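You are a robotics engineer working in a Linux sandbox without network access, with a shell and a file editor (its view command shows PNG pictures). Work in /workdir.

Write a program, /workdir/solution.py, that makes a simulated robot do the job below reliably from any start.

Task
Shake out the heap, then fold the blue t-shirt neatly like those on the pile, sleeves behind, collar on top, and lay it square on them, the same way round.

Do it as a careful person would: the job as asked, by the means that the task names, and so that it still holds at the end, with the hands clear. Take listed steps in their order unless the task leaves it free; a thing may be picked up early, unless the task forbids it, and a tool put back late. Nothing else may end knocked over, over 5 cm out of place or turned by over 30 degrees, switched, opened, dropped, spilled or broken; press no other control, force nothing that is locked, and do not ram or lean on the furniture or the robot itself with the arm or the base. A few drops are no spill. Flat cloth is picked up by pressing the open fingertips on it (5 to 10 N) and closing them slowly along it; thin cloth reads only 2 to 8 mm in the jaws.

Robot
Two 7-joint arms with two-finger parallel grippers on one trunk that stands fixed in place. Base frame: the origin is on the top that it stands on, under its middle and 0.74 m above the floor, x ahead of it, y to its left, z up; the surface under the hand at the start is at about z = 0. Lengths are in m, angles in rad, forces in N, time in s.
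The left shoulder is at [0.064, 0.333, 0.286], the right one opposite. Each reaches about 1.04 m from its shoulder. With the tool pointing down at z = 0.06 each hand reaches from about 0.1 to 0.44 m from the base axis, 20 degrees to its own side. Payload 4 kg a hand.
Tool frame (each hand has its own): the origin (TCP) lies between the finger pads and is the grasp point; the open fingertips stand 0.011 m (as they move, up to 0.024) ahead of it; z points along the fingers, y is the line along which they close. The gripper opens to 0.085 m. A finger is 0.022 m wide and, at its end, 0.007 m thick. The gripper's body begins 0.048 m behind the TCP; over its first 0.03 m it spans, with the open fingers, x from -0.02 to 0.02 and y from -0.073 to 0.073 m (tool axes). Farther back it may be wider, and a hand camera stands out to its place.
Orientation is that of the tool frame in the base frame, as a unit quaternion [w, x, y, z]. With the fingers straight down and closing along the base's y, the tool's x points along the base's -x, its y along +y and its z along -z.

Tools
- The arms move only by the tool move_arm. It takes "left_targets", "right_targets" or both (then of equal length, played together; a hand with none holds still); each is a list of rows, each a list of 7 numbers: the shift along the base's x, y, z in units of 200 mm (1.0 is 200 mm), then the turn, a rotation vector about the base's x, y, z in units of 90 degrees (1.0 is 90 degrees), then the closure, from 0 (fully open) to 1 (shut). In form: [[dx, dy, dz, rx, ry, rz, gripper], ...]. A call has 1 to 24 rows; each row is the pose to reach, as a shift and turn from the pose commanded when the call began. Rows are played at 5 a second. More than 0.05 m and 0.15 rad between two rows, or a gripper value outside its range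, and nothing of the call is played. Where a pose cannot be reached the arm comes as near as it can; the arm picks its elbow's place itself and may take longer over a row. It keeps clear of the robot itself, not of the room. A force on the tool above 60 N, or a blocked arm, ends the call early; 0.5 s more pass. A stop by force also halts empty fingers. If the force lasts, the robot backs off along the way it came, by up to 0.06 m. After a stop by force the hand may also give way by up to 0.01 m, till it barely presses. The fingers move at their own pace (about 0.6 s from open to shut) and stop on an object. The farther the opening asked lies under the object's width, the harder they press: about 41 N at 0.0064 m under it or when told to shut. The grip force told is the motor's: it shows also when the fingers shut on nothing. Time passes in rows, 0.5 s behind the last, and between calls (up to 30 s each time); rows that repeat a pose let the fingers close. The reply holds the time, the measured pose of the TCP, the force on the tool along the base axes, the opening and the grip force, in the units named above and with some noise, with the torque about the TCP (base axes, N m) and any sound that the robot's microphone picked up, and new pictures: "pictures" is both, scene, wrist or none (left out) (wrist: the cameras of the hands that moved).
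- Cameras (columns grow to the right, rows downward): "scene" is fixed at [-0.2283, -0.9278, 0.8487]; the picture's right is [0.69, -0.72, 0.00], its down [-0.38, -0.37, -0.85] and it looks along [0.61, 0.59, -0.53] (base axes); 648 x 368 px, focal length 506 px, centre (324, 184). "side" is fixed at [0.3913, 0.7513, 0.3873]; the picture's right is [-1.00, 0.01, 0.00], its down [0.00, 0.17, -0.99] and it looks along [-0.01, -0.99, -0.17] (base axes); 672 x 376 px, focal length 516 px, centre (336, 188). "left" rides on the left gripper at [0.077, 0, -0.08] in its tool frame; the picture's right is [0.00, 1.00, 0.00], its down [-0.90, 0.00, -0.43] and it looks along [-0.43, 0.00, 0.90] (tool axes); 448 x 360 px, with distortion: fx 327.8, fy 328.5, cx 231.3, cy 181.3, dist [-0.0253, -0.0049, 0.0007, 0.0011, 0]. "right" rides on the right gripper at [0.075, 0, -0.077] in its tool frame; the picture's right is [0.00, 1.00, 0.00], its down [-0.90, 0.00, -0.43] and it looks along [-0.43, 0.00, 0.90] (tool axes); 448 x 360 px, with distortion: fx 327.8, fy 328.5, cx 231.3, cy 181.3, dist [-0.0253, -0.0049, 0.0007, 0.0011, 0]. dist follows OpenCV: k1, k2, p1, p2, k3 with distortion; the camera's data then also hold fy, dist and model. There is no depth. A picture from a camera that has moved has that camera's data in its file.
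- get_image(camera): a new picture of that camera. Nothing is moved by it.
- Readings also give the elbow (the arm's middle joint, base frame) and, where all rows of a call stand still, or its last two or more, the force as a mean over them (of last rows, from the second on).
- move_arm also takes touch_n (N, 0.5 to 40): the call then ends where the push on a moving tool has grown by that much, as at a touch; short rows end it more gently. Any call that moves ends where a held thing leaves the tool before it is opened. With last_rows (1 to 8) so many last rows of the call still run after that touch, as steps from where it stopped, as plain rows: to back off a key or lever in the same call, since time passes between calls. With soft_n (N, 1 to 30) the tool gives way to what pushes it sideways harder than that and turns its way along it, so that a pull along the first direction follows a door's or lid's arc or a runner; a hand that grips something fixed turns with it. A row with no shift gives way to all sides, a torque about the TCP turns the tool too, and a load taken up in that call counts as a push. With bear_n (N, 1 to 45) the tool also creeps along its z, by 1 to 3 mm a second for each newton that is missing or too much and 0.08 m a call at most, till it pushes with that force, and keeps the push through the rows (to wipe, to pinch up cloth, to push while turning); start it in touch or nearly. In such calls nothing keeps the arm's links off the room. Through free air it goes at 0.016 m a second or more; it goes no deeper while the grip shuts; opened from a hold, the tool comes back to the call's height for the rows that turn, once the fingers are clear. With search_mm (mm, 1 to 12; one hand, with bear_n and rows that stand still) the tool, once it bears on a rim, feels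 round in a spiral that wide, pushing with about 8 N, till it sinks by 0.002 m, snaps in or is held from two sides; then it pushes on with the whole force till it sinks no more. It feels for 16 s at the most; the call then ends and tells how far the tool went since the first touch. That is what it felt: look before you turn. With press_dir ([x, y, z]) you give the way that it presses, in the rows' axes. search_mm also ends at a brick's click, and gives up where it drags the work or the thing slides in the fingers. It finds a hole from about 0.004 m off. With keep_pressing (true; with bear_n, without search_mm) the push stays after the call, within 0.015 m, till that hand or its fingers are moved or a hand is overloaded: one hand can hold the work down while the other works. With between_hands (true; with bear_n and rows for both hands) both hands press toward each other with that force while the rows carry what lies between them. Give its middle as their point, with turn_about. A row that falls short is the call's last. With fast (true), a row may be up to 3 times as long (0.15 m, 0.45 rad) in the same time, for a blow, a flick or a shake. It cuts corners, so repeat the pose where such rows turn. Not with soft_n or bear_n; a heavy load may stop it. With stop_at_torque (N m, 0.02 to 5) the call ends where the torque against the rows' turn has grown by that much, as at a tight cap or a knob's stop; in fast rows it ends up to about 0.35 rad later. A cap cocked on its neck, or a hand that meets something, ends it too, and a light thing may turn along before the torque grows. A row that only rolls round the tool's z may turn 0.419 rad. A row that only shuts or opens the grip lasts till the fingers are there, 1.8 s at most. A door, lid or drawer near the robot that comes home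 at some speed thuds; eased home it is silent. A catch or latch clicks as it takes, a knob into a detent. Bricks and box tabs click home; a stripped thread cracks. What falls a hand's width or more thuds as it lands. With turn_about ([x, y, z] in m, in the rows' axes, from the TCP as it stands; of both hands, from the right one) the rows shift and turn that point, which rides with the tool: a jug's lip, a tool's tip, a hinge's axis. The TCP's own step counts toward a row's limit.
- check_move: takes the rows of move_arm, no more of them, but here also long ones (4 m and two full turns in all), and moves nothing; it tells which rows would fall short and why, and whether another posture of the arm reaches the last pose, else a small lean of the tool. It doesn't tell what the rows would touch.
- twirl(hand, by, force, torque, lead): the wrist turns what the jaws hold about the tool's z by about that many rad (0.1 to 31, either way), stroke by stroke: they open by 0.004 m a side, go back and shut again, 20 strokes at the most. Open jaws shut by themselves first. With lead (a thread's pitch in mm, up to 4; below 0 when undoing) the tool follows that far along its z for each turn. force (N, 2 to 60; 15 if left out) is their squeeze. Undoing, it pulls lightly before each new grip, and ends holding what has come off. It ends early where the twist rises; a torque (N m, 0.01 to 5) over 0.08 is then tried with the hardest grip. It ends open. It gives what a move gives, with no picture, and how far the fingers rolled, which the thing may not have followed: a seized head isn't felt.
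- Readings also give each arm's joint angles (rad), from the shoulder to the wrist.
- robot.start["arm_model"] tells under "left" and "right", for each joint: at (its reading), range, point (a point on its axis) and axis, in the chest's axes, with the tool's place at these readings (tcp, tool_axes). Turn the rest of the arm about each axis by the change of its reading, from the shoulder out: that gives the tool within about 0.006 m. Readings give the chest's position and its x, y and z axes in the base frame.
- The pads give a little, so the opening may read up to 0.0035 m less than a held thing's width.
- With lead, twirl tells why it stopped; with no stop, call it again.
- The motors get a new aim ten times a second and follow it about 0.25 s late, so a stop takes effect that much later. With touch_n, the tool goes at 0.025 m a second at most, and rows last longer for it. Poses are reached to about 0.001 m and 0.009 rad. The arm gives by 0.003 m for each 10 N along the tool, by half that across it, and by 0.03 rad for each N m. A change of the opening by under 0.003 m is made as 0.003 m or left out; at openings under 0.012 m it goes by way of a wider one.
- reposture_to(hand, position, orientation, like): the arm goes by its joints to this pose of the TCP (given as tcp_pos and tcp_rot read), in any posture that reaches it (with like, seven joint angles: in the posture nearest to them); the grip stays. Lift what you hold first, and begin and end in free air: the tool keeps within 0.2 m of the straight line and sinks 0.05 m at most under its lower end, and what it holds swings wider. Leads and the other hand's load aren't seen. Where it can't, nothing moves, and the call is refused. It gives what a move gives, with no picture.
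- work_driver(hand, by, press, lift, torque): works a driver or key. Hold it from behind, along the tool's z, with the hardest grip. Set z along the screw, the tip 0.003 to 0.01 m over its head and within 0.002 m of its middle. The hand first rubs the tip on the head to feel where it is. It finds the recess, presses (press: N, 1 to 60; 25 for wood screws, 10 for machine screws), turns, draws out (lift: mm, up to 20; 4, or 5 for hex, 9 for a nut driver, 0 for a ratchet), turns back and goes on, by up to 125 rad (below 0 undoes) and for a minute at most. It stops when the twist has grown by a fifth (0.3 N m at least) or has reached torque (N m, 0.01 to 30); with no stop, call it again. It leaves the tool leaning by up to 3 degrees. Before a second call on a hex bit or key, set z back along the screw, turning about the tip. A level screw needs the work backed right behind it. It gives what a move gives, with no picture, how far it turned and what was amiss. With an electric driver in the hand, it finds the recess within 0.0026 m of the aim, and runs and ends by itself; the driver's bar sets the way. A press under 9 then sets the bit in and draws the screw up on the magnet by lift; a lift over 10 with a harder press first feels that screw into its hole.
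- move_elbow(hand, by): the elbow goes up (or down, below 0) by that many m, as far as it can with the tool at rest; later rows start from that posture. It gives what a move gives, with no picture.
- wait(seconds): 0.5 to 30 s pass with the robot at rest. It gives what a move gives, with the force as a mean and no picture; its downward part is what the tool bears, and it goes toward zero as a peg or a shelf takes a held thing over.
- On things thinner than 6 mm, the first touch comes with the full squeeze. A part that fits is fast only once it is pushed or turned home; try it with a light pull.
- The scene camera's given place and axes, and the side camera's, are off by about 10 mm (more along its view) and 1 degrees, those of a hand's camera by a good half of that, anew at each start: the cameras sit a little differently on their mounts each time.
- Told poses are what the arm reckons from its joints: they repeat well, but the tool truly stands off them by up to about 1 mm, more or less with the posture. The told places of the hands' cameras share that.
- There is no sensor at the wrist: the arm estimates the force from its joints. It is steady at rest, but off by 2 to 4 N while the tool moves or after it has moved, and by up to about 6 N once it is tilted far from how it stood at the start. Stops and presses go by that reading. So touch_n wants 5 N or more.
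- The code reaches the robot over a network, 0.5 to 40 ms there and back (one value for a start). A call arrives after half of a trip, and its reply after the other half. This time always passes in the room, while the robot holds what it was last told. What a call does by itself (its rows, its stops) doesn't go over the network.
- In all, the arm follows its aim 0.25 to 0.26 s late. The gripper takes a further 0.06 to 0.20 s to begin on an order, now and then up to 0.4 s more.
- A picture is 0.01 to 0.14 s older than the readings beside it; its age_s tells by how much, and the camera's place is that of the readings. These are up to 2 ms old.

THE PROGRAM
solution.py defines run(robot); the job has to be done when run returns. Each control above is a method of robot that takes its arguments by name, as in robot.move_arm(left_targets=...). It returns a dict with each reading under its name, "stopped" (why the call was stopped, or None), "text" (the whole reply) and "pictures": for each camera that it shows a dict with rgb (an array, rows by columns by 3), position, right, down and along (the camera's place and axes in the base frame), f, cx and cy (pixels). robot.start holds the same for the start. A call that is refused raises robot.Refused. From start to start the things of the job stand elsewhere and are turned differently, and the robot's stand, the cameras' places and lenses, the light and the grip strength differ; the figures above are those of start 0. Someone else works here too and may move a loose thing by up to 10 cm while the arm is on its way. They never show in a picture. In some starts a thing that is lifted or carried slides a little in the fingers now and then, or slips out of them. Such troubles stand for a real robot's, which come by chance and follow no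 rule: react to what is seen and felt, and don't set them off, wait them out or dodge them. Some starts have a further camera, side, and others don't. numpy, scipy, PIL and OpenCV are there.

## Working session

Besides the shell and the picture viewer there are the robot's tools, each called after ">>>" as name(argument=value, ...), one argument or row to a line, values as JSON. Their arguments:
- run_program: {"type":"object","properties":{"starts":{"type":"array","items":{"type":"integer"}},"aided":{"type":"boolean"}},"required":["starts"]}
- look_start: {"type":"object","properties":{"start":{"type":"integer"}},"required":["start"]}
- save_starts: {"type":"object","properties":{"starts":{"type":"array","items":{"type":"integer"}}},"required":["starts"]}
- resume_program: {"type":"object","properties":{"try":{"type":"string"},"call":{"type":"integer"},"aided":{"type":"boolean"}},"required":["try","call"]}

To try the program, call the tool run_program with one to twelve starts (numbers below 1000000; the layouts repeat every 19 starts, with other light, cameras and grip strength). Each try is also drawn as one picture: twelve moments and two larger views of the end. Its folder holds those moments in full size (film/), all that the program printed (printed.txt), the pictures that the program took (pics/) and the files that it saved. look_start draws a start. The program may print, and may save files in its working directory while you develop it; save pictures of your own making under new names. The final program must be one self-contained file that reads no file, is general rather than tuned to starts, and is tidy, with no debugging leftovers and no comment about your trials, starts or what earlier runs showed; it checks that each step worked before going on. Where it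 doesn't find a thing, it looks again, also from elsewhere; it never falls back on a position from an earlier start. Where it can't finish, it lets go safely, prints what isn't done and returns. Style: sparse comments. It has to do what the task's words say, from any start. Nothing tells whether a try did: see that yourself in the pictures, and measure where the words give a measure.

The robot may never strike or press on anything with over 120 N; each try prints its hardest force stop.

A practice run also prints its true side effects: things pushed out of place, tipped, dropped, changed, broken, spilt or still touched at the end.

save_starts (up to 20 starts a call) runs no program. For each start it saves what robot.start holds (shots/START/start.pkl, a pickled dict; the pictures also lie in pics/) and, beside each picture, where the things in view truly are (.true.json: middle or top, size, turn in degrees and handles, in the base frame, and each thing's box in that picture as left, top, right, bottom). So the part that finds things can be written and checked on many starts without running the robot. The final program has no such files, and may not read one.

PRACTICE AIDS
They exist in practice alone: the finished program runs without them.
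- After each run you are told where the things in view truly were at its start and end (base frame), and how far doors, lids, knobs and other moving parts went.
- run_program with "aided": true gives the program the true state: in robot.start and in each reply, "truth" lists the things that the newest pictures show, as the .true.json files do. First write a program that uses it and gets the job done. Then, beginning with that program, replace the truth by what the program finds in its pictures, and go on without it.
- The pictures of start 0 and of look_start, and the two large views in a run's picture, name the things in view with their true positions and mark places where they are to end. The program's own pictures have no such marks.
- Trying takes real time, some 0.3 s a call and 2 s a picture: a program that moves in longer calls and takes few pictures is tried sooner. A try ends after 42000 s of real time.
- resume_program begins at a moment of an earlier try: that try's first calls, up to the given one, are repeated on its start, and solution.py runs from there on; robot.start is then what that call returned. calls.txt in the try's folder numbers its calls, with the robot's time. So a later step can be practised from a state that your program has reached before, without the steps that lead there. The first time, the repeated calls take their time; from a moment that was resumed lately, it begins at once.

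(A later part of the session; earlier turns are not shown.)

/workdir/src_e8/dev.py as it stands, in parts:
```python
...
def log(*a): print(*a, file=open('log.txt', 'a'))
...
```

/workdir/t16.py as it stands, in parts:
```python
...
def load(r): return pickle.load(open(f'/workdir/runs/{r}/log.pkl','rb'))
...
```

```bash
cd /workdir; sed -n 112,135p src/20_arms.py; cat src/30_eye.py src/40_tracks.py src/dev.py
```

```text
    def polar(self, pose):
        offset, azimuth = pose[:2] - self.base, self.azimuth(pose)
        return np.array([azimuth + wrap(bearing(offset) - azimuth), length(offset), *pose[2:]])

    def cartesian(self, polar):
        return np.concatenate([self.base + polar[..., 1:2] * unit(polar[..., 0]), polar[..., 2:]], -1)


@dataclass
class Plan:
    paths: np.ndarray
    hands: tuple
    strain: float
    cost: float

    def part(self, frames):
        return {hand: self.paths[HANDS.index(hand), frames] for hand in self.hands}


class Planner:
    """Keeps the arms off the wall, the things on the table and each other."""

    def __init__(self, start):
        self.arms = {hand: Arm(start, hand) for hand in HANDS}
# ---------------------------------------------------------------- looking

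class Eye:
    """The right hand's camera."""

    def __init__(self, body):
        self.body, self.mount, self.bundles = body, np.zeros(6), []
        self.lens = View(body.robot.start['pictures']['right'])
        axes = tool_axes(body.pose['right'])
        self.offset = axes @ (self.lens.position - tool_point(body.pose['right']))
        self.turn = self.lens.axes @ axes.T

    def view(self, picture, hand):
        beside = self.body.planner.arms[other(hand)].body(self.body.pose[other(hand)])[0]
        view = View(picture).correct(self.mount * (hand == 'right'))
        return view.hide_fingers().hide_spheres(beside, RADII)

    def snap(self, hand='right'):
        return self.view(self.body.robot.get_image(camera=hand)['pictures'][hand], hand)

    def learn(self, views, centre, z, doubt):
        """Refine the camera's mount on cloth at about height z; tell the height found, if any."""
        spots = Spots(views, centre, z, doubt, reach=0.015 if self.bundles else 0.035)
        if len(spots.found) < 10:
            return None
        self.bundles.append(spots)
        self.mount = calibrate(self.bundles, self.mount)
        return np.median(spots.meet(self.mount)[0][:, 2])

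    def vantages(self, target, heights):
        """Poses within reach from which the target lies ahead of the fingers."""
        planner = self.body.planner
        yaw, pitch, roll, z, aim = (a.ravel() for a in np.meshgrid(
            np.arange(-180, 180, 15) * DEG, (-0.3, -0.1, 0.1, 0.3), (-0.25, 0, 0.25), heights, (0.1, 0.3)))
        poses = np.column_stack([0 * z, 0 * z, z, yaw, pitch, roll, z * 0 + WIDEST])
        ray = np.einsum('nj,nji->ni', at_height(np.column_stack([0 * aim, -aim]), 1.0) @ self.turn, tool_axes(poses))
        camera = tool_point(poses) + self.offset @ tool_axes(poses)
        poses[:, :2] = target - (camera - ray * (camera[:, 2:] / ray[:, 2:]))[:, :2]
        azimuth = planner.arms['right'].azimuth(poses)
        poses[:, 3] = azimuth + wrap(yaw - azimuth)
        strain = planner.together((planner.rest['left'], poses))
        usable = strain < strain.min() + 0.5
        return poses[usable], -direction(ray)[usable, 2]

    def sees(self, poses, points):
        axes = tool_axes(poses)
        camera = tool_point(poses) + self.offset @ axes
        local = (at_height(points, 0.0) - camera[:, None]) @ np.swapaxes(self.turn @ axes, 1, 2)
        x, y = np.moveaxis(local[..., :2] / np.maximum(local[..., 2:], 1e-3), -1, 0)
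        return (np.abs(x) < 0.62) & (y > -0.51) & ((y < 0.06) | (np.abs(x) < 0.19) & (y < 0.4))

    def look(self, points, heights=(0.36, 0.44), most=3, least=1, apart=0.0):
        """Pictures that together show all the points; the last may stand apart, to tell heights."""
        poses, steepness = self.vantages(points.mean(0), heights)
        cameras = tool_point(poses) + self.offset @ tool_axes(poses)
        seen, unseen, views = self.sees(poses, points), np.ones(len(points)), []
        novelty, merit = np.ones(len(poses)), 0.8 * steepness - 0.2 * poses[:, 2]
        for _ in range(most + 2):
            if len(views) == most or len(views) >= least and not unseen.any():
                break
            score = merit + seen @ (unseen + 0.3) / len(points) + 0.3 * novelty
            if apart and len(views) == most - 1:
                score += np.minimum(length((cameras - views[0].position)[:, :2]) / apart, 1)
            k = np.argmax(score - 0.02 * np.abs(poses[:, 3] - self.body.pose['right'][3]))
            novelty = np.minimum(novelty, np.abs(wrap(poses[:, 3] - poses[k, 3])) / 2)
            try:
                self.body.travel({'right': poses[k]})
            except Blocked:
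                merit[np.abs(poses[:, 3] - poses[k, 3]) < 0.6] -= 1
                continue
            views.append(self.snap())
            unseen *= ~seen[k]
        return views


def disc(centre, radius):
    points = Grid.around(centre, radius, radius / 6).xy.reshape(-1, 2) + radius / 12
    return points[length(points - centre) < radius]


# ---------------------------------------------------------------- the shirt and its handling
# The shirt's frame has its origin in the middle of the hem; the pile's in its own middle.

BODY_HALF, BODY_LENGTH, SLEEVE_SPAN, SLEEVE_LINE = 0.143, 0.385, 0.42, 0.27
SIDE = [(0.145, 0.025), (0.146, 0.2)]
COLLAR = [(0, 0.374), (0.025, 0.375), (0.048, 0.385), (0.068, 0.371)]
SHOULDER = [(0.068, 0.371), (0.14, 0.339)]
HEM_OUTLINE = trace([(0, 0), (BODY_HALF, 0), (0.146, 0.16)])
OPEN_OUTLINE = trace(SIDE, COLLAR, SHOULDER)
LEFT_OUTLINE = np.vstack([trace(COLLAR), trace(SIDE, SHOULDER, mirror=False)])
PILE_OUTLINE = trace([(0, 0.086), (0.02, 0.087), (0.045, 0.094), (0.057, 0.084), (0.083, 0.066),
                      (0.082, -0.077), (0.073, -0.088), (0.04, -0.094), (0, -0.096)])
PILE_HALF = np.array([0.085, 0.096])
OPEN_AREA = trace([(0, 0), (BODY_HALF, 0), (BODY_HALF, 0.2), (0.175, 0.24), (0.175, 0.32), (0.05, BODY_LENGTH)],
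                  [(0, 0.1), (0.07, 0.1)], [(0, 0.25), (0.07, 0.25)])[::4]
HUNG_AREA = trace([(0, -0.02), (BODY_HALF, -0.02), (BODY_HALF, 0.2), (0.2, SLEEVE_LINE), (0, 0.28)])[::4]

PRESSED, PINCH = -0.001, 0.04
# The second fold drags the shirt and so unrolls the first a little; both open again while they hang.
FOLDS = {-1: dict(line=(0.06, 0.06), lift=0.125, back=0.125, pull=0.008),
         1: dict(line=(0.074, 0.072), lift=0.105, back=0.11, pull=0.012)}
HALFWAY, HALF_GRIP, HALF_PINCH, HALF_LEAD, FIRST_LEAD, SHOULDER_LINE = 0.186, 0.053, 0.05, 0.03, 0.05, 0.333
RISE, DIP, LAY = slice(3, 8), 8, slice(9, 13)


def track(pinch, held, opened, hover=0.1):
    """All poses of one hand: above the cloth, on it, shut, holding it, opened and risen."""
    return np.vstack([raised(pinch, np.array([hover, 0])), raised(pinch, 0, 0), held, opened, raised(opened, 0.08)])


def drape(pinches, end, span, drop, lead, base=0.0, upright=False, lean=(0, 0), splay=(0, 0), smooth=False):
    """Lift the cloth by two pinches and lay it down, moving along the axis of `end` up to its origin.

    The first pinch ends on the left. `drop` is how far the cloth hangs, `lead` how far it is drawn along.
    """
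    middle, chord = pinches[:, :2].mean(0), pinches[0, :2] - pinches[1, :2]
    turn = wrap(bearing(across(end.axis)) - bearing(chord))
    top = base + drop + (0.04 if upright else 0.07)
    if upright:
        share, rise = [0, 0, 0.33, 0.67, 1], [0.06, drop + 0.03, top, top, top]
    else:
        share, rise = [0, 0.12, 0.4, 0.7, 1], [0.05, 0.14, 0.6 * top + 0.05, 0.9 * top, top]
    share, finish = np.array(share + [1] * 5), 0.022 if upright else 0.012
    heights = np.concatenate([rise, [top - 0.08], base + np.array([drop + 0.025, 0.55 * drop, finish + 0.038, finish])])
    laid = drop + lead - np.array([drop + lead] * 7 + [0.45 * drop, 0.025, 0])
    middles = middle + np.outer(share, end.at(0, -drop - lead) - middle) + np.outer(laid, end.axis)
    outward = unit(bearing(chord) + share * turn)
    halves = outward * (length(chord) + share * (span - length(chord)))[:, None] / 2
    tracks = []
    for pinch, sign, ahead, aside in zip(pinches, (1, -1), lean, splay):
        closing = pinch[3] - np.pi / 2
        squaring = wrap(2 * (bearing(end.axis) - closing - turn)) / 2
        leaning = np.outer([0] * 7 + [0.4, 0.9, 1], ahead * end.axis) + sign * aside * outward
        held = make_poses(middles + sign * halves, heights, closing + share * (turn + squaring), leaning)
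        opened = raised(held[-1], -finish if smooth else 0.002, pinch[6] if smooth else 0.035)
        opened[:2] += smooth * pinch[6] / 2 * end.axis
        first = make_poses(pinch[:2], pinch[2], closing, sign * aside * outward[0], pinch[6])
        tracks.append(track(first, held, opened, hover=0.12))
    return tracks


def end_pinches(shape):
    """Pinches at the two ends of a heap that lie farthest apart; the first has the heap's bulk to its left."""
    points, distance = shape.points, shape.grid.distance(shape.mask)
    hull = cv2.convexHull(points.astype(np.float32))[:, 0]
    spans = length(hull[:, None] - hull)
    ends = hull[list(np.unravel_index(spans.argmax(), spans.shape))]
    if (points.mean(0) - ends[0]) @ across(ends[0] - ends[1]) < 0:
        ends = ends[::-1]
    pinches = []
    for end, outward in zip(ends, direction(ends - ends[::-1])):
        twists = np.arange(-15, 16, 5) * DEG
        closings = bearing(outward) + np.pi / 2 + twists
        places = points[length(points - end) < 0.06]
        aim = end + 0.015 * direction(places[length(places - end) < 0.025].mean(0) - end)
        tips = np.stack([a * PINCH / 2 * unit(closings) - b * outward for a in (1, -1) for b in (0, 0.008)])
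        bare = np.maximum(shape.grid.read(distance, places[:, None, None] + tips, outside=1).max(1) + 0.001, 0)
        costs = (length(places - aim) - 0.5 * places @ outward)[:, None] + 3 * bare + 0.012 * np.abs(twists)
        place, twist = np.unravel_index(costs.argmin(), costs.shape)
        pinches.append(make_poses(places[place], PRESSED, closings[twist], opening=PINCH))
    return np.array(pinches)


def sleeve_tracks(pinches, place):
    return drape(pinches, place.moved(0, SLEEVE_LINE), SLEEVE_SPAN, SLEEVE_LINE, FIRST_LEAD)


def hem_tracks(hem, place, flip=False, inset=0.027):
    u = 0.124 * np.array([1, -1] if flip else [-1, 1])
    pinches = make_poses(hem.at(u, inset + 0 * u), PRESSED, bearing(hem.axis), opening=PINCH)
    gathered = inset + PINCH / 2
    return drape(pinches, place.moved(0, gathered, np.pi), 2 * abs(u[0]) + 0.005, BODY_LENGTH - gathered, 0.04, smooth=True)


def side_tracks(frame, side, hem=0.0):
    """Lift a side along its fold line and lay it back on its own flap, which so comes to lie behind."""
    fold = FOLDS[side]
    way = np.array([0.3, 0.6, 0.85, 1])
    out = np.concatenate([[-0.015], -fold['back'] * np.array([0.6, 1]), way * (fold['back'] + fold['pull']) - fold['back']])
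    z = fold['lift'] * np.array([0, 0.8, 1, 0.66, 0.33, 0.06, 0]) + [0.03, 0, 0, 0.004, 0.008, 0.011, 0.011]
    closing, tracks = bearing(across(frame.axis)), []
    for u, v, taut in zip(fold['line'], (hem + 0.022, SHOULDER_LINE), (-0.004, 0.004)):
        held = make_poses(frame.at(side * (u + out), v + taut + 0 * out), z, closing)
        pinch = make_poses(frame.at(side * u, v), PRESSED, closing, opening=PINCH)
        tracks.append(track(pinch, held, raised(held[-1], 0.002, 0.03)))
    return tracks


def stack_tracks(frame, pile, top, lean, splay):
    """Lift the strip across its middle, so that it halves itself, and lay it on the pile with the hem below."""
    u = HALF_GRIP * np.array([-1, 1])
    pinches = make_poses(frame.at(u, HALFWAY + 0 * u), PRESSED, bearing(frame.axis), opening=HALF_PINCH)
    end = pile.moved(0, HALF_PINCH / 2 - 0.103, np.pi)
    return drape(pinches, end, 2 * HALF_GRIP + 0.006, 0.175, HALF_LEAD, top, True, (10 * DEG, lean), (8 * DEG, splay))


import os, time, pickle
SID = int(os.environ.get('SID') or os.getcwd().split('start')[-1].split('_')[0])
np.set_printoptions(precision=3, suppress=True, linewidth=250)
def log(*a): print(*a, file=open('log.txt', 'a'))
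class Spy:
    def __init__(s, robot):
        s.robot, s.start, s.Refused, s.t, s.shots, s.last, s.n, s.name = robot, robot.start, robot.Refused, 0, [], robot.start, 0, ''
        s.planner = Planner(robot.start); s.calls = []
    def __getattr__(s, name):
        def call(**kw):
            t = time.time()
            try: r = getattr(s.robot, name)(**kw)
            except s.Refused as e:
                log('REFUSED', name, e); raise
            s.n += 1
            if name == 'get_image':
                s.shots.append(dict(cam=kw['camera'], name=s.name, pic=r['pictures'][kw['camera']], truth=r.get('truth'), read=s.last, n=s.n))
                pickle.dump(s.shots, open('log.pkl', 'wb')); return r
            if name == 'check_move':
                log('check', r['text']); return r
            s.last = {k: v for k, v in r.items() if k != 'pictures'}
            s.calls.append((name, kw, s.last)); pickle.dump(s.calls, open('calls.pkl', 'wb'))
            rows = len(kw.get('left_targets') or kw.get('right_targets') or [])
            out = []
            for h in HANDS:
                if h + '_targets' in kw or kw.get('hand') == h:
                    out.append('| %s %s F%s w%.4f q%s' % (h[0], np.array(r[h + '_tcp_pos']), np.round(r[h + '_contact_force']).astype(int), r[h + '_grip_width'], np.round(r[h + '_joint angles'], 1)))
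            log('#%d t=%.1f %s r%d %.1fs/%.0f' % (s.n, r['time_s'], name[:9], rows, r['time_s'] - s.t, time.time() - t), *[k for k in kw if k in ('fast', 'touch_n')], *out, r['stopped'] or '',
                *[l for l in r['text'].split('\n') if not l.startswith(('left_', 'right_', 'chest', 'time', 'left joints allow', 'right joints allow'))])
            s.t = r['time_s']; return r
        return call
```

```bash
cd /workdir; cat src/50_job.py
```

```text
# ---------------------------------------------------------------- the job

class Job:
    def __init__(self, robot):
        self.start, self.body = robot.start, Body(robot)
        self.planner, self.eye = self.body.planner, Eye(self.body)
        self.work = self.planner.posts[:2, :2].mean(0) + [0.26, 0]
        self.pile, self.top, self.shirt, self.shape = None, 0.0, None, None
        self.places, self.posture, self.clutter = [], None, []
        self.undone = 'the shirt is not shaken out, folded or stacked'

    # ---- the table

    def find_wall(self):
        views = [self.eye.view(self.start['pictures'][hand], hand) for hand in HANDS]
        fixed = [View(picture) for name, picture in self.start['pictures'].items() if name not in HANDS]
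        bases = self.planner.posts[:2, :2]
        self.planner.wall = find_wall(views, bases) or find_wall(views + fixed, bases)
        if self.planner.wall is None:
            raise GiveUp("the table's far edge is not to be seen")
        self.planner.choose_rests(self.work)
        return views, fixed

    def survey(self, views, fixed=()):
        """Look over the table till it shows both the pile and the loose shirt."""
        grid, (normal, offset) = Grid((-0.45, -0.85), (0.85, 0.65), 0.004), self.planner.wall
        near = disc(self.work, 0.33)
        views = views + self.eye.look(near[(near @ normal < offset) & (near[:, 0] > 0.1)])
        table = (grid.xy @ normal < offset) & (length(grid.xy - self.planner.arms['right'].base) < 0.85)
        hints = sum(Shape([view], grid, 0.03).mask for view in fixed) + np.exp(-length(grid.xy - self.work) / 0.2)
        for _ in range(12):
            shape = Shape(views, grid, 0.02)
            shape.mask &= table
            self.pile = self.pile or self.fit_pile(shape, 0.8)
            wanted = ~shrunk(~shape.keep(sum(shape.patches(shape.mask, 0.001)) > 0).mask, 25) * 2 + hints
            if self.pile:
                patches = shape.patches(shape.without(self.footprint(0.03)).mask, 0.006)
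                if patches:
                    self.shirt = grid.xy[patches[0]].mean(0)
                    return self.note_clutter(shape)
            wanted = wanted * (table & ~shape.seen)
            target = grid.xy.reshape(-1, 2)[cv2.GaussianBlur(wanted, (0, 0), 15).argmax()]
            views += self.eye.look(disc(target, 0.14), most=1)
            table &= (length(grid.xy - target) > 0.07) | Shape(views[-1:], grid, 0.02).seen
        raise GiveUp('the loose shirt is not to be seen' if self.pile else 'the pile is not to be seen')

    def note_clutter(self, shape):
        """Dark things that stand near the work are kept clear of."""
        for patch in shape.patches(shrunk(shape.dark & ~shape.mask, 2), 0.003):
            points = shape.grid.xy[patch]
            points = points[self.room(points) > 0.03]
            if len(points) > 0.6 * patch.sum() and length(points.mean(0) - self.pile.origin) > 0.25:
                post = [*points.mean(0), 0.08, 0.09]
                self.planner.posts = np.vstack([self.planner.posts, post])
                self.clutter.append(post)

    def footprint(self, margin):
        return self.pile.at(*((PILE_HALF + margin) * [[1, 1], [1, -1], [-1, -1], [-1, 1]]).T)

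    def room(self, xy):
        """Distance to what is in the way; the table is trusted only between the things that stand on it."""
        normal, offset = self.planner.wall
        posts = np.vstack([self.planner.posts[:4], *self.clutter])
        known, beside = np.vstack([posts[:3, :2], self.pile.origin]), across(normal)
        return np.min([offset - xy @ normal, (length(xy[..., None, :] - posts[:, :2]) - posts[:, 2]).min(-1),
                       length(np.maximum(np.abs(self.pile.local(xy)) - PILE_HALF, 0)) - 0.012,
                       xy @ normal - (known @ normal).min() + 0.04, xy @ beside - (known @ beside).min() + 0.08,
                       (known @ beside).max() + 0.08 - xy @ beside], 0)

    # ---- the pile

    @staticmethod
    def fit_pile(shape, least):
        """The pile's frame, if its outline shows with the print below the middle."""
        frame, share = shape.fit(PILE_OUTLINE)
        logo = shape.print_centre(frame.origin, 0.06) if share > least else None
        if logo is None:
            return None
        quarters = np.round(wrap(bearing(frame.origin - logo) - bearing(frame.axis)) / (np.pi / 2))
        return shape.fit(PILE_OUTLINE, frame.moved(0, 0, quarters * np.pi / 2))[0] if quarters else frame

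    def measure_pile(self):
        for attempt in range(3):
            centre, first = self.pile.origin, not self.top
            count = 3 if first else 1 + (attempt > 0)
            views = self.eye.look(disc(centre, 0.12), (0.24, 0.32 + 0.05 * attempt), count, count, apart=0.14 * first)
            height = self.eye.learn(views, centre, 0.036, 0.03) if first else self.top - 0.005
            self.pile = height and self.fit_pile(Shape(views, Grid.around(centre, 0.25, 0.002), height - 0.006), 0.85)
            if self.pile:
                self.top = height + 0.005
                return
            self.survey(views)
        raise GiveUp('the pile cannot be measured')

    def choose_places(self):
        """How the hands can lay the shirt on the pile, and where they can fold it, best first."""
        def lay_cost(posture):
            tracks = stack_tracks(self.pile, self.pile, self.top, *posture)
            lay = self.planner.plan([poses[LAY] for poses in tracks], HANDS[::-1], tries=2)
            return lay.cost + lay.strain + ((posture[0] - 10 * DEG) / 0.4) ** 2 + (posture[1] / 0.25) ** 2

        self.posture = min(itertools.product(np.array([10, -15, -40]) * DEG, np.array([10, 20, 30]) * DEG), key=lay_cost)
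        self.places, centres = [], self.centres(0.03, 0.14)[:70]
        for turn in np.arange(24) * 15 * DEG:
            best = min([60] + [cost + 8 for cost, _ in self.places]), None
            for centre in centres:
                place = Frame(centre, unit(turn)).moved(0, -BODY_LENGTH / 2)
                best = min(best, (self.place_cost(place, best[0]), place), key=lambda option: option[0])
            if best[1]:
                self.places.append(best)
        if not self.places:
            raise GiveUp('there is no place to fold the shirt from which both hands reach the pile')
        self.places.sort(key=lambda option: option[0])

    def centres(self, step, clear):
        centres = Grid.around(self.work, 0.36, step).xy.reshape(-1, 2)
        centres = centres[self.room(centres) > clear]
        return centres[length(centres - self.work).argsort()]

    def place_cost(self, place, limit):
        sleeves = np.maximum(np.abs(OPEN_AREA[:, 0]) - BODY_HALF, 0) / 2
        room = (self.room(place.at(*OPEN_AREA.T)) + sleeves).min()
        cost = (max(0.03 - room, 0) / 0.012) ** 2 if room > 0 else np.inf
        steps = [(lambda: stack_tracks(place, self.pile, self.top, *self.posture), [1, 4, 5, 6, 9, 12], HANDS[::-1]),
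                 (lambda: hem_tracks(place, place), [7, 10, 13, 14], None),
                 (lambda: side_tracks(place, -1), [1, 5, 9], None), (lambda: side_tracks(place, 1), [1, 5, 9], None)]
        for tracks, frames, hands in steps:
            if cost < limit:
                cost += self.planner.sketch([poses[frames] for poses in tracks()], hands)[0][0]
        return cost

    def rough(self, tracks):
        return self.planner.sketch([poses[[1, 5, 7, 10, 12]] for poses in tracks])[0][0]

    # ---- the shirt

    def see_shirt(self, centre, radius, z=0.005, least=1):
        """Look at the loose shirt till all of it has been seen."""
        heights = (0.28, 0.34) if radius < 0.15 else (0.36, 0.44)
        views = self.eye.look(disc(centre, radius), heights, 2, least)
        if least > 1 and radius > 0.15:
            self.eye.learn(views, centre, 0.009, 0.006)
        for _ in range(4):
            grid = Grid.around(centre, 0.4, 0.002)
            shape = Shape(views, grid, z)
            seen = shape.seen | grid.fill(self.footprint(0.03))
            patches = shape.patches(shape.without(self.footprint(0.012)).mask, 0.006)
            if patches:
                self.shape, self.shirt = shape.keep(patches[0]), grid.xy[patches[0]].mean(0)
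                unseen = grid.xy[~shrunk(~shape.mask, 2) & ~seen]
                if len(unseen) < 10:
                    return shape
                views += self.eye.look(np.vstack([unseen[::5], self.shirt]), most=1)
            else:
                self.survey([])
                centre, views = self.shirt, self.eye.look(disc(self.shirt, 0.2), most=2)
        raise Mishap('the shirt is not to be seen whole')

    def has_moved(self):
        """Whether the hands' cameras show bare table where the shirt was last seen."""
        inner = shrunk(self.shape.mask, 7)
        shapes = [Shape([self.eye.snap(hand)], self.shape.grid, 0.005) for hand in HANDS]
        bare = np.any([shrunk(shape.seen & ~shape.mask, 5) for shape in shapes], 0)
        return (inner & bare).sum() * self.shape.grid.cell ** 2 > 0.0008

    def best_plan(self, options, hands=None):
        """Plan the first of some pairs of tracks that the arms can follow; tell its number too."""
        plans = []
        for tracks in options:
            plans.append(self.planner.plan(tracks, hands))
            if plans[-1].strain < TOLERABLE:
                break
        k = int(np.argmin([plan.strain for plan in plans]))
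        if plans[k].strain > 5 * TOLERABLE:
            raise Blocked('the hands cannot follow the way that the cloth must go')
        return plans[k], k

    def take(self, plan):
        self.body.travel(plan.part(0))
        if self.has_moved():
            raise Again('the shirt has been moved')
        self.body.pinch(plan)
        if not all(map(self.body.holds, HANDS)):
            self.body.release({hand: (poses[1], poses[0]) for hand, poses in plan.part([0, 1]).items()})
            raise Again('a pinch caught no cloth')

    def carry(self, plan, frames, **options):
        self.body.move(plan.part(frames), **options)
        if not all(map(self.body.holds, HANDS)):
            raise Mishap('the cloth slipped from a hand')

    def shake_and_lay(self, plan):
        self.carry(plan, [DIP, DIP - 1, DIP, DIP - 1, DIP - 1], fast=True)
        self.body.move(plan.part(LAY))
        self.body.release(plan.part([-2, -1]))

    def hang_by_ends(self, shape):
        """Take the heap by its two ends, stretch it between the hands and shake it out."""
        pinches, options, centres = end_pinches(shape), [], self.centres(0.04, 0.13)
        for turn in np.arange(18) * 20 * DEG:
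            places = [Frame(centre, unit(turn)).moved(0, -0.14) for centre in centres]
            rooms = np.array([self.room(place.at(*HUNG_AREA.T)).min() for place in places])
            options += [(self.rough(sleeve_tracks(pinches, places[k])) + (max(0.035 - rooms[k], 0) / 0.012) ** 2, places[k])
                        for k in np.argsort(-rooms)[:4]]
        options = [(cost + min(later + self.rough(hem_tracks(place, final)) for later, final in self.places[:5]), place)
                   for cost, place in sorted(options, key=lambda option: option[0])[:12]]
        places = [place for _, place in sorted(options, key=lambda option: option[0])[:3]]
        plan, k = self.best_plan(sleeve_tracks(pinches, place) for place in places)
        self.take(plan)
        self.shirt = places[k].at(0, 0.14)
        self.carry(plan, RISE)
        self.shake_and_lay(plan)

    def hang_by_hem(self, hem, flip):
        """Take the hem's corners, shake the shirt and lay it where it is to be folded."""
        places = sorted(self.places[:8], key=lambda option: option[0] + self.rough(hem_tracks(hem, option[1], flip)))
        plan, k = self.best_plan(hem_tracks(hem, place, flip) for _, place in places[:3])
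        self.take(plan)
        self.shirt = places[k][1].at(0, BODY_LENGTH / 2)
        self.planner.choose_rests(self.shirt)
        self.carry(plan, RISE)
        self.shake_and_lay(plan)

    def spread(self):
        """Shake the shirt out till it lies open with its print up; tell its frame."""
        radius, by_hem = 0.12, 0
        for _ in range(10):
            try:
                shape = self.see_shirt(self.shirt, radius, least=2)
                radius = 0.21
                (frame, whole), (hem, straight) = shape.fit(OPEN_OUTLINE), shape.fit(HEM_OUTLINE)
                face_up = whole > 0.75 and shape.print_centre(frame.at(0, 0.265), 0.05) is not None
                if by_hem and face_up and (shape.ends(frame, -0.1, 0.1)[0] < 0.03 or by_hem > 1):
                    return frame
                if straight > 0.7:
                    self.hang_by_hem(hem, flip=whole > 0.75 and not face_up)
                    by_hem += 1
                else:
                    self.hang_by_ends(shape)
            except Again as reason:
                print(f'Looking again: {reason}.')
            except (Mishap, Blocked) as reason:
                print(f'Starting anew: {reason}.')
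                self.put_down()
        raise GiveUp('the shirt does not come to lie open')

    def follow(self, frame, outline, least):
        """Find the shirt's frame again after a fold."""
        shape = self.see_shirt(frame.at(0, BODY_LENGTH / 2), 0.2, z=0.008)
        frame, share = shape.fit(outline, frame)
        if share < least:
            frame, share = shape.fit(outline)
        if share < least:
            raise Mishap('the shirt has lost its shape')
        return frame

    def fold_side(self, frame, side):
        """Fold one side behind, sleeve and all; tell the shirt's frame after that."""
        line = np.array(FOLDS[side]['line'])
        for _ in range(4):
            u = side * line[0]
            hem = self.shape.ends(frame, u - 0.02, u + 0.02)[0]
            try:
                plan, _ = self.best_plan([side_tracks(frame, side, hem)])
                self.take(plan)
                self.carry(plan, slice(3, 6))
                self.body.move(plan.part(slice(6, -2)))
                self.body.release(plan.part([-2, -1]))
            except Again as reason:
                print(f'Looking again: {reason}.')
            frame = self.follow(frame, LEFT_OUTLINE, 0.7) if side < 0 else self.find_strip(frame)
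            edge = self.shape.sides(frame, np.linspace(0.06, 0.33, 19))[side < 0]
            if edge.max() < line.max() + 0.035:
                return frame
        raise Mishap('a side does not stay folded behind')

    def find_strip(self, frame):
        """The frame of the shirt with both sides folded: on its print, along its edges."""
        shape = self.see_shirt(frame.at(0, BODY_LENGTH / 2), 0.2, z=0.01)
        logo = shape.print_centre(self.shirt, 0.2)
        if logo is None:
            raise Mishap('the print is no longer on top')
        frame = Frame(logo, frame.axis).moved(0, -0.267)
        rows = np.linspace(0.06, 0.32, 14)
        for _ in range(2):
            left, right = shape.sides(frame, rows)
            slope = np.polyfit(rows, np.clip(left, 0, 0.1) - np.clip(right, 0, 0.1), 1)[0] / 2
            frame = frame.moved(0, 0.267, slope).moved(0, -0.267)
        return frame.moved(0, shape.ends(frame, -0.02, 0.02)[1] - COLLAR[0][1])

    def stack(self, frame):
        """Halve the strip and lay it on the pile."""
        self.measure_pile()
        for _ in range(3):
            left, right = self.shape.sides(frame, np.linspace(0.15, 0.32, 10))
            middle = frame.moved(np.median(left - right) / 2, 0)
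            try:
                plan, _ = self.best_plan([stack_tracks(middle, self.pile, self.top, *self.posture)], HANDS[::-1])
                self.take(plan)
                break
            except Again as reason:
                print(f'Looking again: {reason}.')
                frame = self.find_strip(frame)
        else:
            raise Mishap('the strip cannot be taken up')
        self.carry(plan, slice(3, 5))
        self.carry(plan, slice(5, RISE.stop))
        self.body.move(plan.part(LAY))
        self.body.release(plan.part([-2, -1]))

    def faults(self):
        """What is amiss with the shirt on the pile."""
        views = self.eye.look(disc(self.pile.origin, 0.13), (0.3, 0.38), 2, 2)
        shape = Shape(views, Grid.around(self.pile.origin, 0.3, 0.002), self.top + 0.012)
        self.shape = shape.keep(shape.patches(shape.mask, 0)[0])
        local = self.pile.local(shape.points)
        low, high = np.percentile(local, [0.3, 99.7], axis=0)
        found = {'it is larger than those on the pile': (high - low - 2 * PILE_HALF).max() > 0.025,
                 'it is not square on the pile': (np.maximum(high, -low) - PILE_HALF).max() > 0.025,
                 'its print is not in the middle': shape.print_centre(self.pile.at(0, -0.02), 0.035) is None}
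        return [fault for fault, present in found.items() if present]

    def put_down(self):
        """Lay what a hand still holds on the open table, and bring both hands up."""
        body = self.body
        for hand in HANDS:
            if body.pose[hand][6] == 0 and not body.holds(hand):
                body.play({hand: raised(body.pose[hand], 0.002, PINCH)})
        holders = [hand for hand in HANDS if body.holds(hand)]
        if holders and min(body.pose[hand][2] for hand in holders) > 0.15:
            with contextlib.suppress(Blocked):
                self.lay_loose(holders)
        body.release({hand: (raised(pose, 0.002, PINCH), raised(pose, max(0.13 - pose[2], 0.04), PINCH))
                      for hand, pose in body.pose.items()})

    def lay_loose(self, holders):
        """Draw hanging cloth out along the table, so that it lies long and loose."""
        body, place = self.body, self.places[0][1]
        shifts = np.zeros((3, 7))
        shifts[:, :3] = at_height(place.at(0, np.array([0.34, 0.25, 0.03])), np.array([0.45, 0.3, 0.02]))
        middle = np.append(np.mean([body.pose[hand][:3] for hand in holders], 0), np.zeros(4))
        tracks = [body.pose[hand] - middle + shifts for hand in holders]
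        plan, _ = self.best_plan([tracks], tuple(holders))
        body.play({hand: raised(body.pose[hand], max(0.4 - body.pose[hand][2], 0.01)) for hand in holders})
        body.travel(plan.part(0))
        self.shirt = place.at(0, BODY_LENGTH / 2)
        body.move(plan.part([1, 2]))

    def do(self):
        self.survey(*self.find_wall())
        self.measure_pile()
        self.choose_places()
        for _ in range(3):
            try:
                frame = self.spread()
                self.undone = 'the shirt is not folded or stacked'
                frame = self.fold_side(self.fold_side(frame, -1), 1)
                self.undone = 'the shirt is not stacked'
                self.stack(frame)
            except (Mishap, Blocked) as reason:
                print(f'Starting anew: {reason}.')
                self.put_down()
                continue
            self.undone = 'the shirt on the pile has not been checked'
            faults = self.faults()
            self.undone = faults and 'the shirt lies on the pile, but ' + ' and '.join(faults)
            return
        raise GiveUp('the folds do not hold')


def run(robot):
    job = Job(robot)
    try:
        job.do()
    except (GiveUp, Mishap, Blocked, robot.Refused) as reason:
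        print(f'Stopped: {reason}.')
        if job.planner.wall:
            with contextlib.suppress(Blocked, robot.Refused):
                job.put_down()
    print(f'Not done: {job.undone}.' if job.undone else 'The shirt lies folded on the pile.')
```

```bash
cd /workdir; cat fake.py; cat show.py; cat t15.py; cat t13.py; cat mont.py
```

```text
import sys,os,pickle,glob,json,time,numpy as np
from scipy.spatial.transform import Rotation as Rot
from kin import Arm
class Refused(Exception): pass
class Fake:
    Refused=Refused
    def __init__(s,sid):
        s.start=pickle.load(open(f'/workdir/shots/{sid%19}/start.pkl','rb')); s.t=0
        s.wall=pickle.load(open('/workdir/walls.pkl','rb'))[sid%19]
        s.start['truth']=[t for f in glob.glob(f'/workdir/shots/{sid%19}/pics/*.true.json') for j in [json.load(open(f))] for t in (j if isinstance(j,list) else j['things'])]
        s.arm={h:Arm(s.start,h) for h in('left','right')}
        s.q={h:np.array(s.start[h+'_joint angles']) for h in s.arm}
        s.cmd={h:s.arm[h].fk(s.q[h])[:2] for h in s.arm}; s.n=0; s.msg={}
    def ik(s,h,P,R,it=3):
        a=s.arm[h];q=s.q[h]
        for _ in range(it):
            p,r,pts,ax=a.fk(q)
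            J=np.vstack([np.cross(ax,p-pts).T,ax.T]); e=np.r_[P-p,Rot.from_matrix(R@r.T).as_rotvec()]
            q=q+J.T@np.linalg.solve(J@J.T+1e-3*np.eye(6),e)
        s.q[h]=q
    def reply(s):
        r=dict(stopped=None,text='',time_s=s.t,pictures={})
        for h in s.arm:
            p,R,P,A=s.arm[h].fk(s.q[h]);x,y,z,w=Rot.from_matrix(R).as_quat()
            r.update({h+'_tcp_pos':np.round(p,4).tolist(),h+'_tcp_rot':[w,x,y,z],h+'_contact_force':[0,0,0],h+'_grip_width':.005,h+'_joint angles':s.q[h].round(2).tolist(),h+'_elbow':P[3]})
        return r
    def move_arm(s,left_targets=None,right_targets=None,fast=False,**kw):
        T={h:np.array(t) for h,t in(('left',left_targets),('right',right_targets)) if t}
        n=len(next(iter(T.values()))); assert n<=24; s.n+=1
        base=dict(s.cmd)
        for i in range(n):
            for h,t in T.items():
                P=base[h][0]+t[i,:3]*.2; R=Rot.from_rotvec(t[i,3:6]*np.pi/2).as_matrix()@base[h][1]
                k=3 if fast else 1
                assert np.linalg.norm(P-s.cmd[h][0])<=.05*k+1e-6,('step',s.n,i)
                assert np.linalg.norm(Rot.from_matrix(R@s.cmd[h][1].T).as_rotvec())<=.15*k+1e-6,('turn',s.n,i)
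                s.cmd[h]=P,R; s.ik(h,P,R)
                a=s.arm[h]; over=np.maximum(s.q[h]-a.hi,a.lo-s.q[h])
                if over.max()>0: key=h[0]+'j%d'%(over.argmax()+1); s.msg[key]=max(s.msg.get(key,(0,)),(round(float(over.max()),2),s.n))
                d=s.wall[1]-a.fk(s.q[h])[2][3,:2]@s.wall[0]
                if d<.075: key=h[0]+'wall'; s.msg[key]=min(s.msg.get(key,(1,)),(round(float(d),3),s.n))
        s.t+=n*.2+.5
        return s.reply()
    def move_elbow(s,hand,by):
        a=s.arm[hand]; s.n+=1; s.t+=1.5
        for _ in range(40):
            p,r,pts,ax=a.fk(s.q[hand]); J=np.vstack([np.cross(ax,p-pts).T,ax.T]); nv=np.linalg.svd(J)[2][-1]
            g=(np.cross(ax,pts[3]-pts)[:3,2]@nv[:3]); s.q[hand]=s.q[hand]+nv*np.clip(g*5,-.05,.05); s.ik(hand,*s.cmd[hand],1)
        return s.reply()
    def reposture_to(s,hand,position,orientation,like):
        s.q[hand]=np.array(like,float); w,x,y,z=orientation; R=Rot.from_quat([x,y,z,w]).as_matrix()
        s.ik(hand,np.array(position),R,30); s.cmd[hand]=np.array(position),R; s.t+=3; s.n+=1
        return s.reply()
    def get_image(s,camera): s.n+=1; return dict(pictures={camera:s.start['pictures'][camera]})
    def wait(s,seconds): s.t+=seconds; return s.reply()
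if __name__=='__main__':
    src=open('/workdir/solution.py').read()
    for sid in map(int,sys.argv[1:]):
        d=f'/tmp/dry/{sid}'; os.makedirs(d,exist_ok=True); os.chdir(d); open('log.txt','w')
        os.environ['SID']=str(sid); g={'__name__':'__main__'}; exec(compile(src,'/workdir/solution.py','exec'),g); f=Fake(sid); t=time.time()
        try: g['run'](f)
        except Exception as e:
            import traceback; print(traceback.format_exc()[-600:])
        print(sid,sid%19,'sim %.0f s cpu %.0f'%(f.t,time.time()-t),f.msg,[' '.join(l.split()[1:2]+l.split()[-7:]).split('pitch')[0] for l in open('log.txt') if l.startswith('PLAN') and float(l.split('strain')[1].split()[0])>3])
import sys,pickle
exec(open('/workdir/src/00_head.py').read()+open('/workdir/src/10_view.py').read())
from mont import mont
def load(r): return pickle.load(open(f'/workdir/runs/{r}/log.pkl','rb'))
def top(L,name,c=None,rad=.27,size=300):
    S=[l for l in L if l['name']==name and l['cam']=='right']
    if not S: return np.zeros((size,size,3),'u1')
    if c is None:
        t=[t for l in S for t in l['truth'] or [] if t['name']=='blue t-shirt']; c=t[0]['centre'][:2] if t else (.35,0)
    g=Grid.around(c,rad,2*rad/size); im=np.zeros(g.shape+(3,),'f4')
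    for l in S[::-1]:
        a,ok=View(l['pic']).hide_fingers().from_above(g,.005); im[ok]=a[ok]
    return np.ascontiguousarray(np.clip(im,0,255).astype('u1').transpose(1,0,2)[::-1,::-1,::-1][:size,:size])
def table(runs,names,out='v/a.png',size=270,rads={}):
    ims=[];lab=[]
    for r in runs:
        L=load(r)
        for n in names: ims.append(top(L,n,rad=rads.get(n,.27),size=size)); lab.append(r[9:]+' '+n)
    cv2.imwrite(out,mont(ims,len(names),lab))
def cams(runs,picks,out='v/a.png',w=1900):
    rows=[]
    for r in runs:
        L=load(r); row=[]
        for name,cam in picks:
            c=[l for l in L if l['name']==name and l['cam']==cam]
            if c: row.append(c[0]['pic']['rgb'][:360,:,::-1])
        rows.append(np.hstack(row))
    cv2.imwrite(out,mont(rows,1,runs,w=w))
def crops(runs,picks,out='v/a.png',size=300,rad=.17):
    ims=[];lab=[]
    for r in runs:
        L=load(r)
        for name,cam in picks:
            c=[l for l in L if l['name']==name and l['cam']==cam]; im=np.zeros((size,size,3),'u1')
            t=[t for t in (c[0]['truth'] or []) if t['name']=='blue t-shirt'] if c else []
            if t:
                v=View(c[0]['pic']); p=np.array(t[0]['centre']); p[2]=max(p[2],.06); q=v.project(p); R=rad*v.focal[0]/np.linalg.norm(p-v.position); k=size/2/R
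                im=cv2.warpAffine(v.rgb[:,:,::-1].copy(),np.array([[k,0,size/2-k*q[0]],[0,k,size/2-k*q[1]]]),(size,size),flags=cv2.INTER_CUBIC)
            ims.append(im); lab.append(r[9:]+' '+name)
    cv2.imwrite(out,mont(ims,len(picks),lab))
import sys,pickle,numpy as np,show,cv2
from show import *
from mont import mont
A=np.array
ims=[];lab=[]
for r in sys.argv[1:]:
    L=load(r); 
    P=[t for l in L for t in l['truth'] or [] if t['name']=='folded blue t-shirt']; p=max(P[:4],key=lambda t:t['centre'][2])
    c=A(p['centre'][:2]); ax=unit((p['yaw']+90)*DEG); M=A([-across(ax),ax])
    T=[t for l in L if l['name']=='end' for t in l['truth'] or [] if t['name']=='blue t-shirt'][-1]
    f=lambda q:((A(q)[...,:2]-c)@M.T*1000).round().astype(int).tolist()
    print(r,'corners',f(T['corners']),'own',f(T['own_corners']),'neck',f(T['neck']),'top',T['top_z'],{k:v for k,v in T.items() if k not in('name','corners','own_corners','neck','top_z','box','centre')})
    S=[l for l in L if l['name']=='end' and l['cam']=='right']
    for l in S[:1]:
        g=Grid((-.15,-.15),(.15,.15),.001); g.xy=c+g.xy@M
        im,ok=View(l['pic']).from_above(g,.055); im=np.ascontiguousarray(np.clip(im,0,255).astype('u1')[::-1,:,::-1])
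        cv2.rectangle(im,(60,50),(240,250),(0,255,255),1); ims.append(im); lab.append(r[9:])
    for cam in('scene','side'):
        S=[l for l in L if l['name']=='end' and l['cam']==cam]; im=np.zeros((300,300,3),'u1')
        if S:
            v=View(S[0]['pic']); q3=np.append(c,.04); q=v.project(q3); R=.16*v.focal[0]/np.linalg.norm(q3-v.position); k=150/R
            im=cv2.warpAffine(v.rgb[:,:,::-1].copy(),np.array([[k,0,150-k*q[0]],[0,k,150-k*q[1]]]),(300,300),flags=cv2.INTER_CUBIC)
        ims.append(im); lab.append(cam)
print(p)
cv2.imwrite('v/a.png',mont(ims,6,lab))
import sys,re,ast,numpy as np
A=np.array
np.set_printoptions(precision=0,suppress=True,linewidth=200)
for r in sys.argv[1:]:
    print(r); F=None
    for l in open(f'runs/{r}/log.txt'):
        if l.startswith('LOOK'):
            m=re.match(r'LOOK (\w+) (\[\[.*?\]\]) (\[.*?\]) (\S+) (\S+) (\[\[.*\]\])',l); n=m[1]; C=A(eval(m[2])); N=A(eval(m[3])); K=A(eval(m[6]))
            if n=='s2': o=C[:2,:2].mean(0); ax=N[:2]-o; ax/=np.linalg.norm(ax); F=o,A([[-ax[1],ax[0]],ax])
            if F and n!='end':
                f=lambda p:((p[...,:2]-F[0])@F[1].T*1000).round().astype(int).tolist()
                print('  ',n,'own',f(C),'neck',f(N),'open',m[4],'top',m[5],'corners',f(K))
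import cv2,numpy as np,sys
def mont(ims,cols,labels=None,w=None):
    h=max(i.shape[0] for i in ims); W=max(i.shape[1] for i in ims)
    rows=(len(ims)+cols-1)//cols
    o=np.zeros((rows*h,cols*W,3),np.uint8)
    for k,i in enumerate(ims):
        r,c=divmod(k,cols)
        if i.ndim==2: i=cv2.cvtColor(i,cv2.COLOR_GRAY2BGR)
        o[r*h:r*h+i.shape[0],c*W:c*W+i.shape[1]]=i
        if labels: cv2.putText(o,str(labels[k]),(c*W+4,r*h+16),0,0.55,(0,0,255),2)
    if w: o=cv2.resize(o,(w,int(o.shape[0]*w/o.shape[1])),interpolation=cv2.INTER_AREA)
    return o
if __name__=='__main__':
    import os
    out=sys.argv[1]; cols=int(sys.argv[2]); fs=sys.argv[3:]
    cv2.imwrite(out,mont([cv2.imread(f) for f in fs],cols,[os.path.basename(f)[:-4] for f in fs]))
```

```bash
cd /workdir; cat t16.py | head -40; ls runs | tail -14; python3 - <<'E'
import pickle
L=pickle.load(open('runs/012_start194/log.pkl','rb')) if False else None
import glob
r=sorted(glob.glob('runs/012*'))[0]
L=pickle.load(open(r+'/log.pkl','rb'))
for l in L: print(l['name'],l['cam'],[t['name'] for t in l['truth'] or []])
print(L[-3]['truth']); print({k:(v if k!='rgb' else v.shape) for k,v in L[0]['pic'].items()})
E
cat shots/0/pics/*scene*.true.json | head -c 1500
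```

```text
import sys,pickle,time
exec(''.join(open('/workdir/src/'+f).read() for f in('00_head.py','10_view.py','15_cloth.py')))
from mont import mont
A=np.array; np.set_printoptions(precision=1,suppress=True,linewidth=200)
def load(r): return pickle.load(open(f'/workdir/runs/{r}/log.pkl','rb'))
def views(L,name): return [View(l['pic']).hide_fingers() for l in L if l['name']==name and l['cam']=='right']
def shirt(L,name): return [t for l in L if l['name']==name for t in l['truth'] or [] if t['name']=='blue t-shirt'][0]
def pile(L):
    p=max([t for l in L for t in l['truth'] or [] if t['name']=='folded blue t-shirt'][:4],key=lambda t:t['centre'][2]); return Frame(A(p['centre'][:2]),unit((p['yaw']+90)*DEG))
R=['012_start%d'%s for s in (456,210,251,195,216,198,200,202,205,208,475,494)]
if __name__=='__main__':
  out={}
  for r in R:
    L=load(r); P=pile(L); m=np.zeros(6); B=[]; print(r); t=time.time()
    for name,z,doubt,reach in(('pile',.036,.03,.03),('s1',.01,.006,.012),('s2',.008,.005,.012)):
        V=[v.correct(m) for v in views(L,name)]; c=P.origin if name=='pile' else A(shirt(L,name)['centre'][:2])
        S=Spots(V,c,z,doubt,reach); B.append(S); m=calibrate(B,m); pts,miss=S.meet(m)
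        print('  ',name,S.found.sum(0),'mount',m[:3]*1e3,m[3:]/DEG,'miss %.2f'%(np.sqrt(np.mean(miss**2))*1e3),'at .45',((m[:2]+.45*A([-m[4],m[3]]))*1e3),'z',np.percentile(pts[:,2],[20,50,80])*1e3,'base %.2f'%max(length(a.position[:2]-V[0].position[:2]) for a in V),'pile z %.1f'%(np.median(B[0].meet(m)[0][:,2])*1e3))
    out[r]=m; print('   %.1fs'%(time.time()-t))
  pickle.dump(out,open('mounts.pkl','wb'))
011_start418
011_start437
012_start195
012_start198
012_start200
012_start202
012_start205
012_start208
012_start210
012_start216
012_start251
012_start456
012_start475
012_start494
pile right ['blue t-shirt', 'folded blue t-shirt', 'folded blue t-shirt']
pile right ['blue t-shirt', 'folded blue t-shirt', 'folded blue t-shirt', 'dispatch carton front flap']
pile right ['blue t-shirt', 'folded blue t-shirt', 'folded blue t-shirt']
pile scene ['blue t-shirt', 'folded blue t-shirt', 'folded blue t-shirt']
pile side ['blue t-shirt', 'folded blue t-shirt', 'folded blue t-shirt']
heap right ['blue t-shirt', 'folded blue t-shirt', 'folded blue t-shirt']
heap right ['blue t-shirt', 'folded blue t-shirt', 'folded blue t-shirt']
heap scene ['blue t-shirt', 'folded blue t-shirt', 'folded blue t-shirt']
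heap side ['blue t-shirt', 'folded blue t-shirt', 'folded blue t-shirt']
s1hang scene ['blue t-shirt', 'folded blue t-shirt', 'folded blue t-shirt']
s1hang side ['blue t-shirt', 'folded blue t-shirt', 'folded blue t-shirt']
s1 right ['blue t-shirt']
s1 right ['blue t-shirt']
s1 scene ['blue t-shirt']
s1 side ['blue t-shirt']
s2hang scene ['blue t-shirt']
s2hang side ['blue t-shirt']
s2 right ['blue t-shirt']
s2 right ['blue t-shirt']
s2 scene ['blue t-shirt']
s2 side ['blue t-shirt']
side0up scene ['blue t-shirt', 'folded blue t-shirt', 'folded blue t-shirt']
side0up side ['blue t-shirt', 'folded blue t-shirt', 'folded blue t-shirt']
side0held scene ['blue t-shirt', 'folded blue t-shirt', 'folded blue t-shirt']
side0held side ['blue t-shirt', 'folded blue t-shirt', 'folded blue t-shirt']
side0 right ['blue t-shirt']
side0 scene ['blue t-shirt']
side0 side ['blue t-shirt']
side1up scene ['blue t-shirt', 'folded blue t-shirt', 'folded blue t-shirt']
side1up side ['blue t-shirt', 'folded blue t-shirt', 'folded blue t-shirt']
side1held scene ['blue t-shirt', 'folded blue t-shirt', 'folded blue t-shirt']
side1held side ['blue t-shirt', 'folded blue t-shirt', 'folded blue t-shirt']
side1 right ['blue t-shirt']
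side1 scene ['blue t-shirt']
side1 side ['blue t-shirt']
halfup scene ['blue t-shirt', 'folded blue t-shirt', 'folded blue t-shirt']
halfup side ['blue t-shirt', 'folded blue t-shirt', 'folded blue t-shirt']
halfheld scene ['blue t-shirt', 'folded blue t-shirt', 'folded blue t-shirt']
halfheld side ['blue t-shirt', 'folded blue t-shirt', 'folded blue t-shirt']
end right ['blue t-shirt', 'folded blue t-shirt']
end right ['blue t-shirt', 'folded blue t-shirt']
end scene ['blue t-shirt', 'folded blue t-shirt']
end side ['blue t-shirt', 'folded blue t-shirt']
[{'name': 'blue t-shirt', 'centre': [0.379, -0.33, 0.053], 'corners': [[0.435, -0.44, 0.053], [0.519, -0.305, 0.059], [0.314, -0.217, 0.045], [0.266, -0.377, 0.05]], 'top_z': 0.077, 'own_corners': [[0.335, -0.219, 0.047], [0.482, -0.294, 0.057], [0.437, -0.322, 0.059], [0.386, -0.285, 0.045]], 'lies_open': 0.33, 'neck': [0.416, -0.241, 0.043]}, {'name': 'folded blue t-shirt', 'centre': [0.384, -0.316, 0.03], 'size': [0.18, 0.199, 0.02], 'yaw': -21.0, 'tilt': 0, 'foot_top_z': [0.02, 0.041]}]
{'position': array([ 0.4129, -0.2209,  0.4072]), 'right': array([ 0.4233,  0.8749, -0.2352]), 'down': array([ 0.9058, -0.4033,  0.1303]), 'along': array([ 0.0192, -0.2682, -0.9632]), 'f': 327.8, 'cx': 231.3, 'cy': 181.3, 'fy': 328.5, 'dist': array([-0.0253, -0.0049,  0.0007,  0.0011,  0.    ]), 'model': 'radial', 'age_s': 0.086, 'rgb': (360, 448, 3)}
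{"time_s": 0.0, "things": [{"name": "blue t-shirt", "centre": [0.473, -0.26, 0.034], "corners": [[0.518, -0.362, 0.006], [0.581, -0.25, 0.002], [0.473, -0.139, 0.01], [0.374, -0.281, 0.004]], "top_z": 0.121, "own_corners": [[0.379, -0.24, 0.002], [0.455, -0.294, 0.001], [0.518, -0.349, 0.001], [0.475, -0.156, 0.001]], "lies_open": 0.24, "neck": [0.579, -0.256, 0.009], "box": [278, 220, 366, 284]}, {"name": "folded blue t-shirt", "centre": [0.261, -0.486, 0.03], "size": [0.18, 0.199, 0.02], "yaw": -77.0, "tilt": 0, "foot_top_z": [0.02, 0.041], "box": [276, 314, 386, 368]}, {"name": "folded blue t-shirt", "centre": [0.254, -0.479, 0.01], "size": [0.18, 0.199, 0.02], "yaw": -80.0, "tilt": 0, "foot_top_z": [-0.002, 0.022], "box": [273, 354, 382, 368]}]}
```

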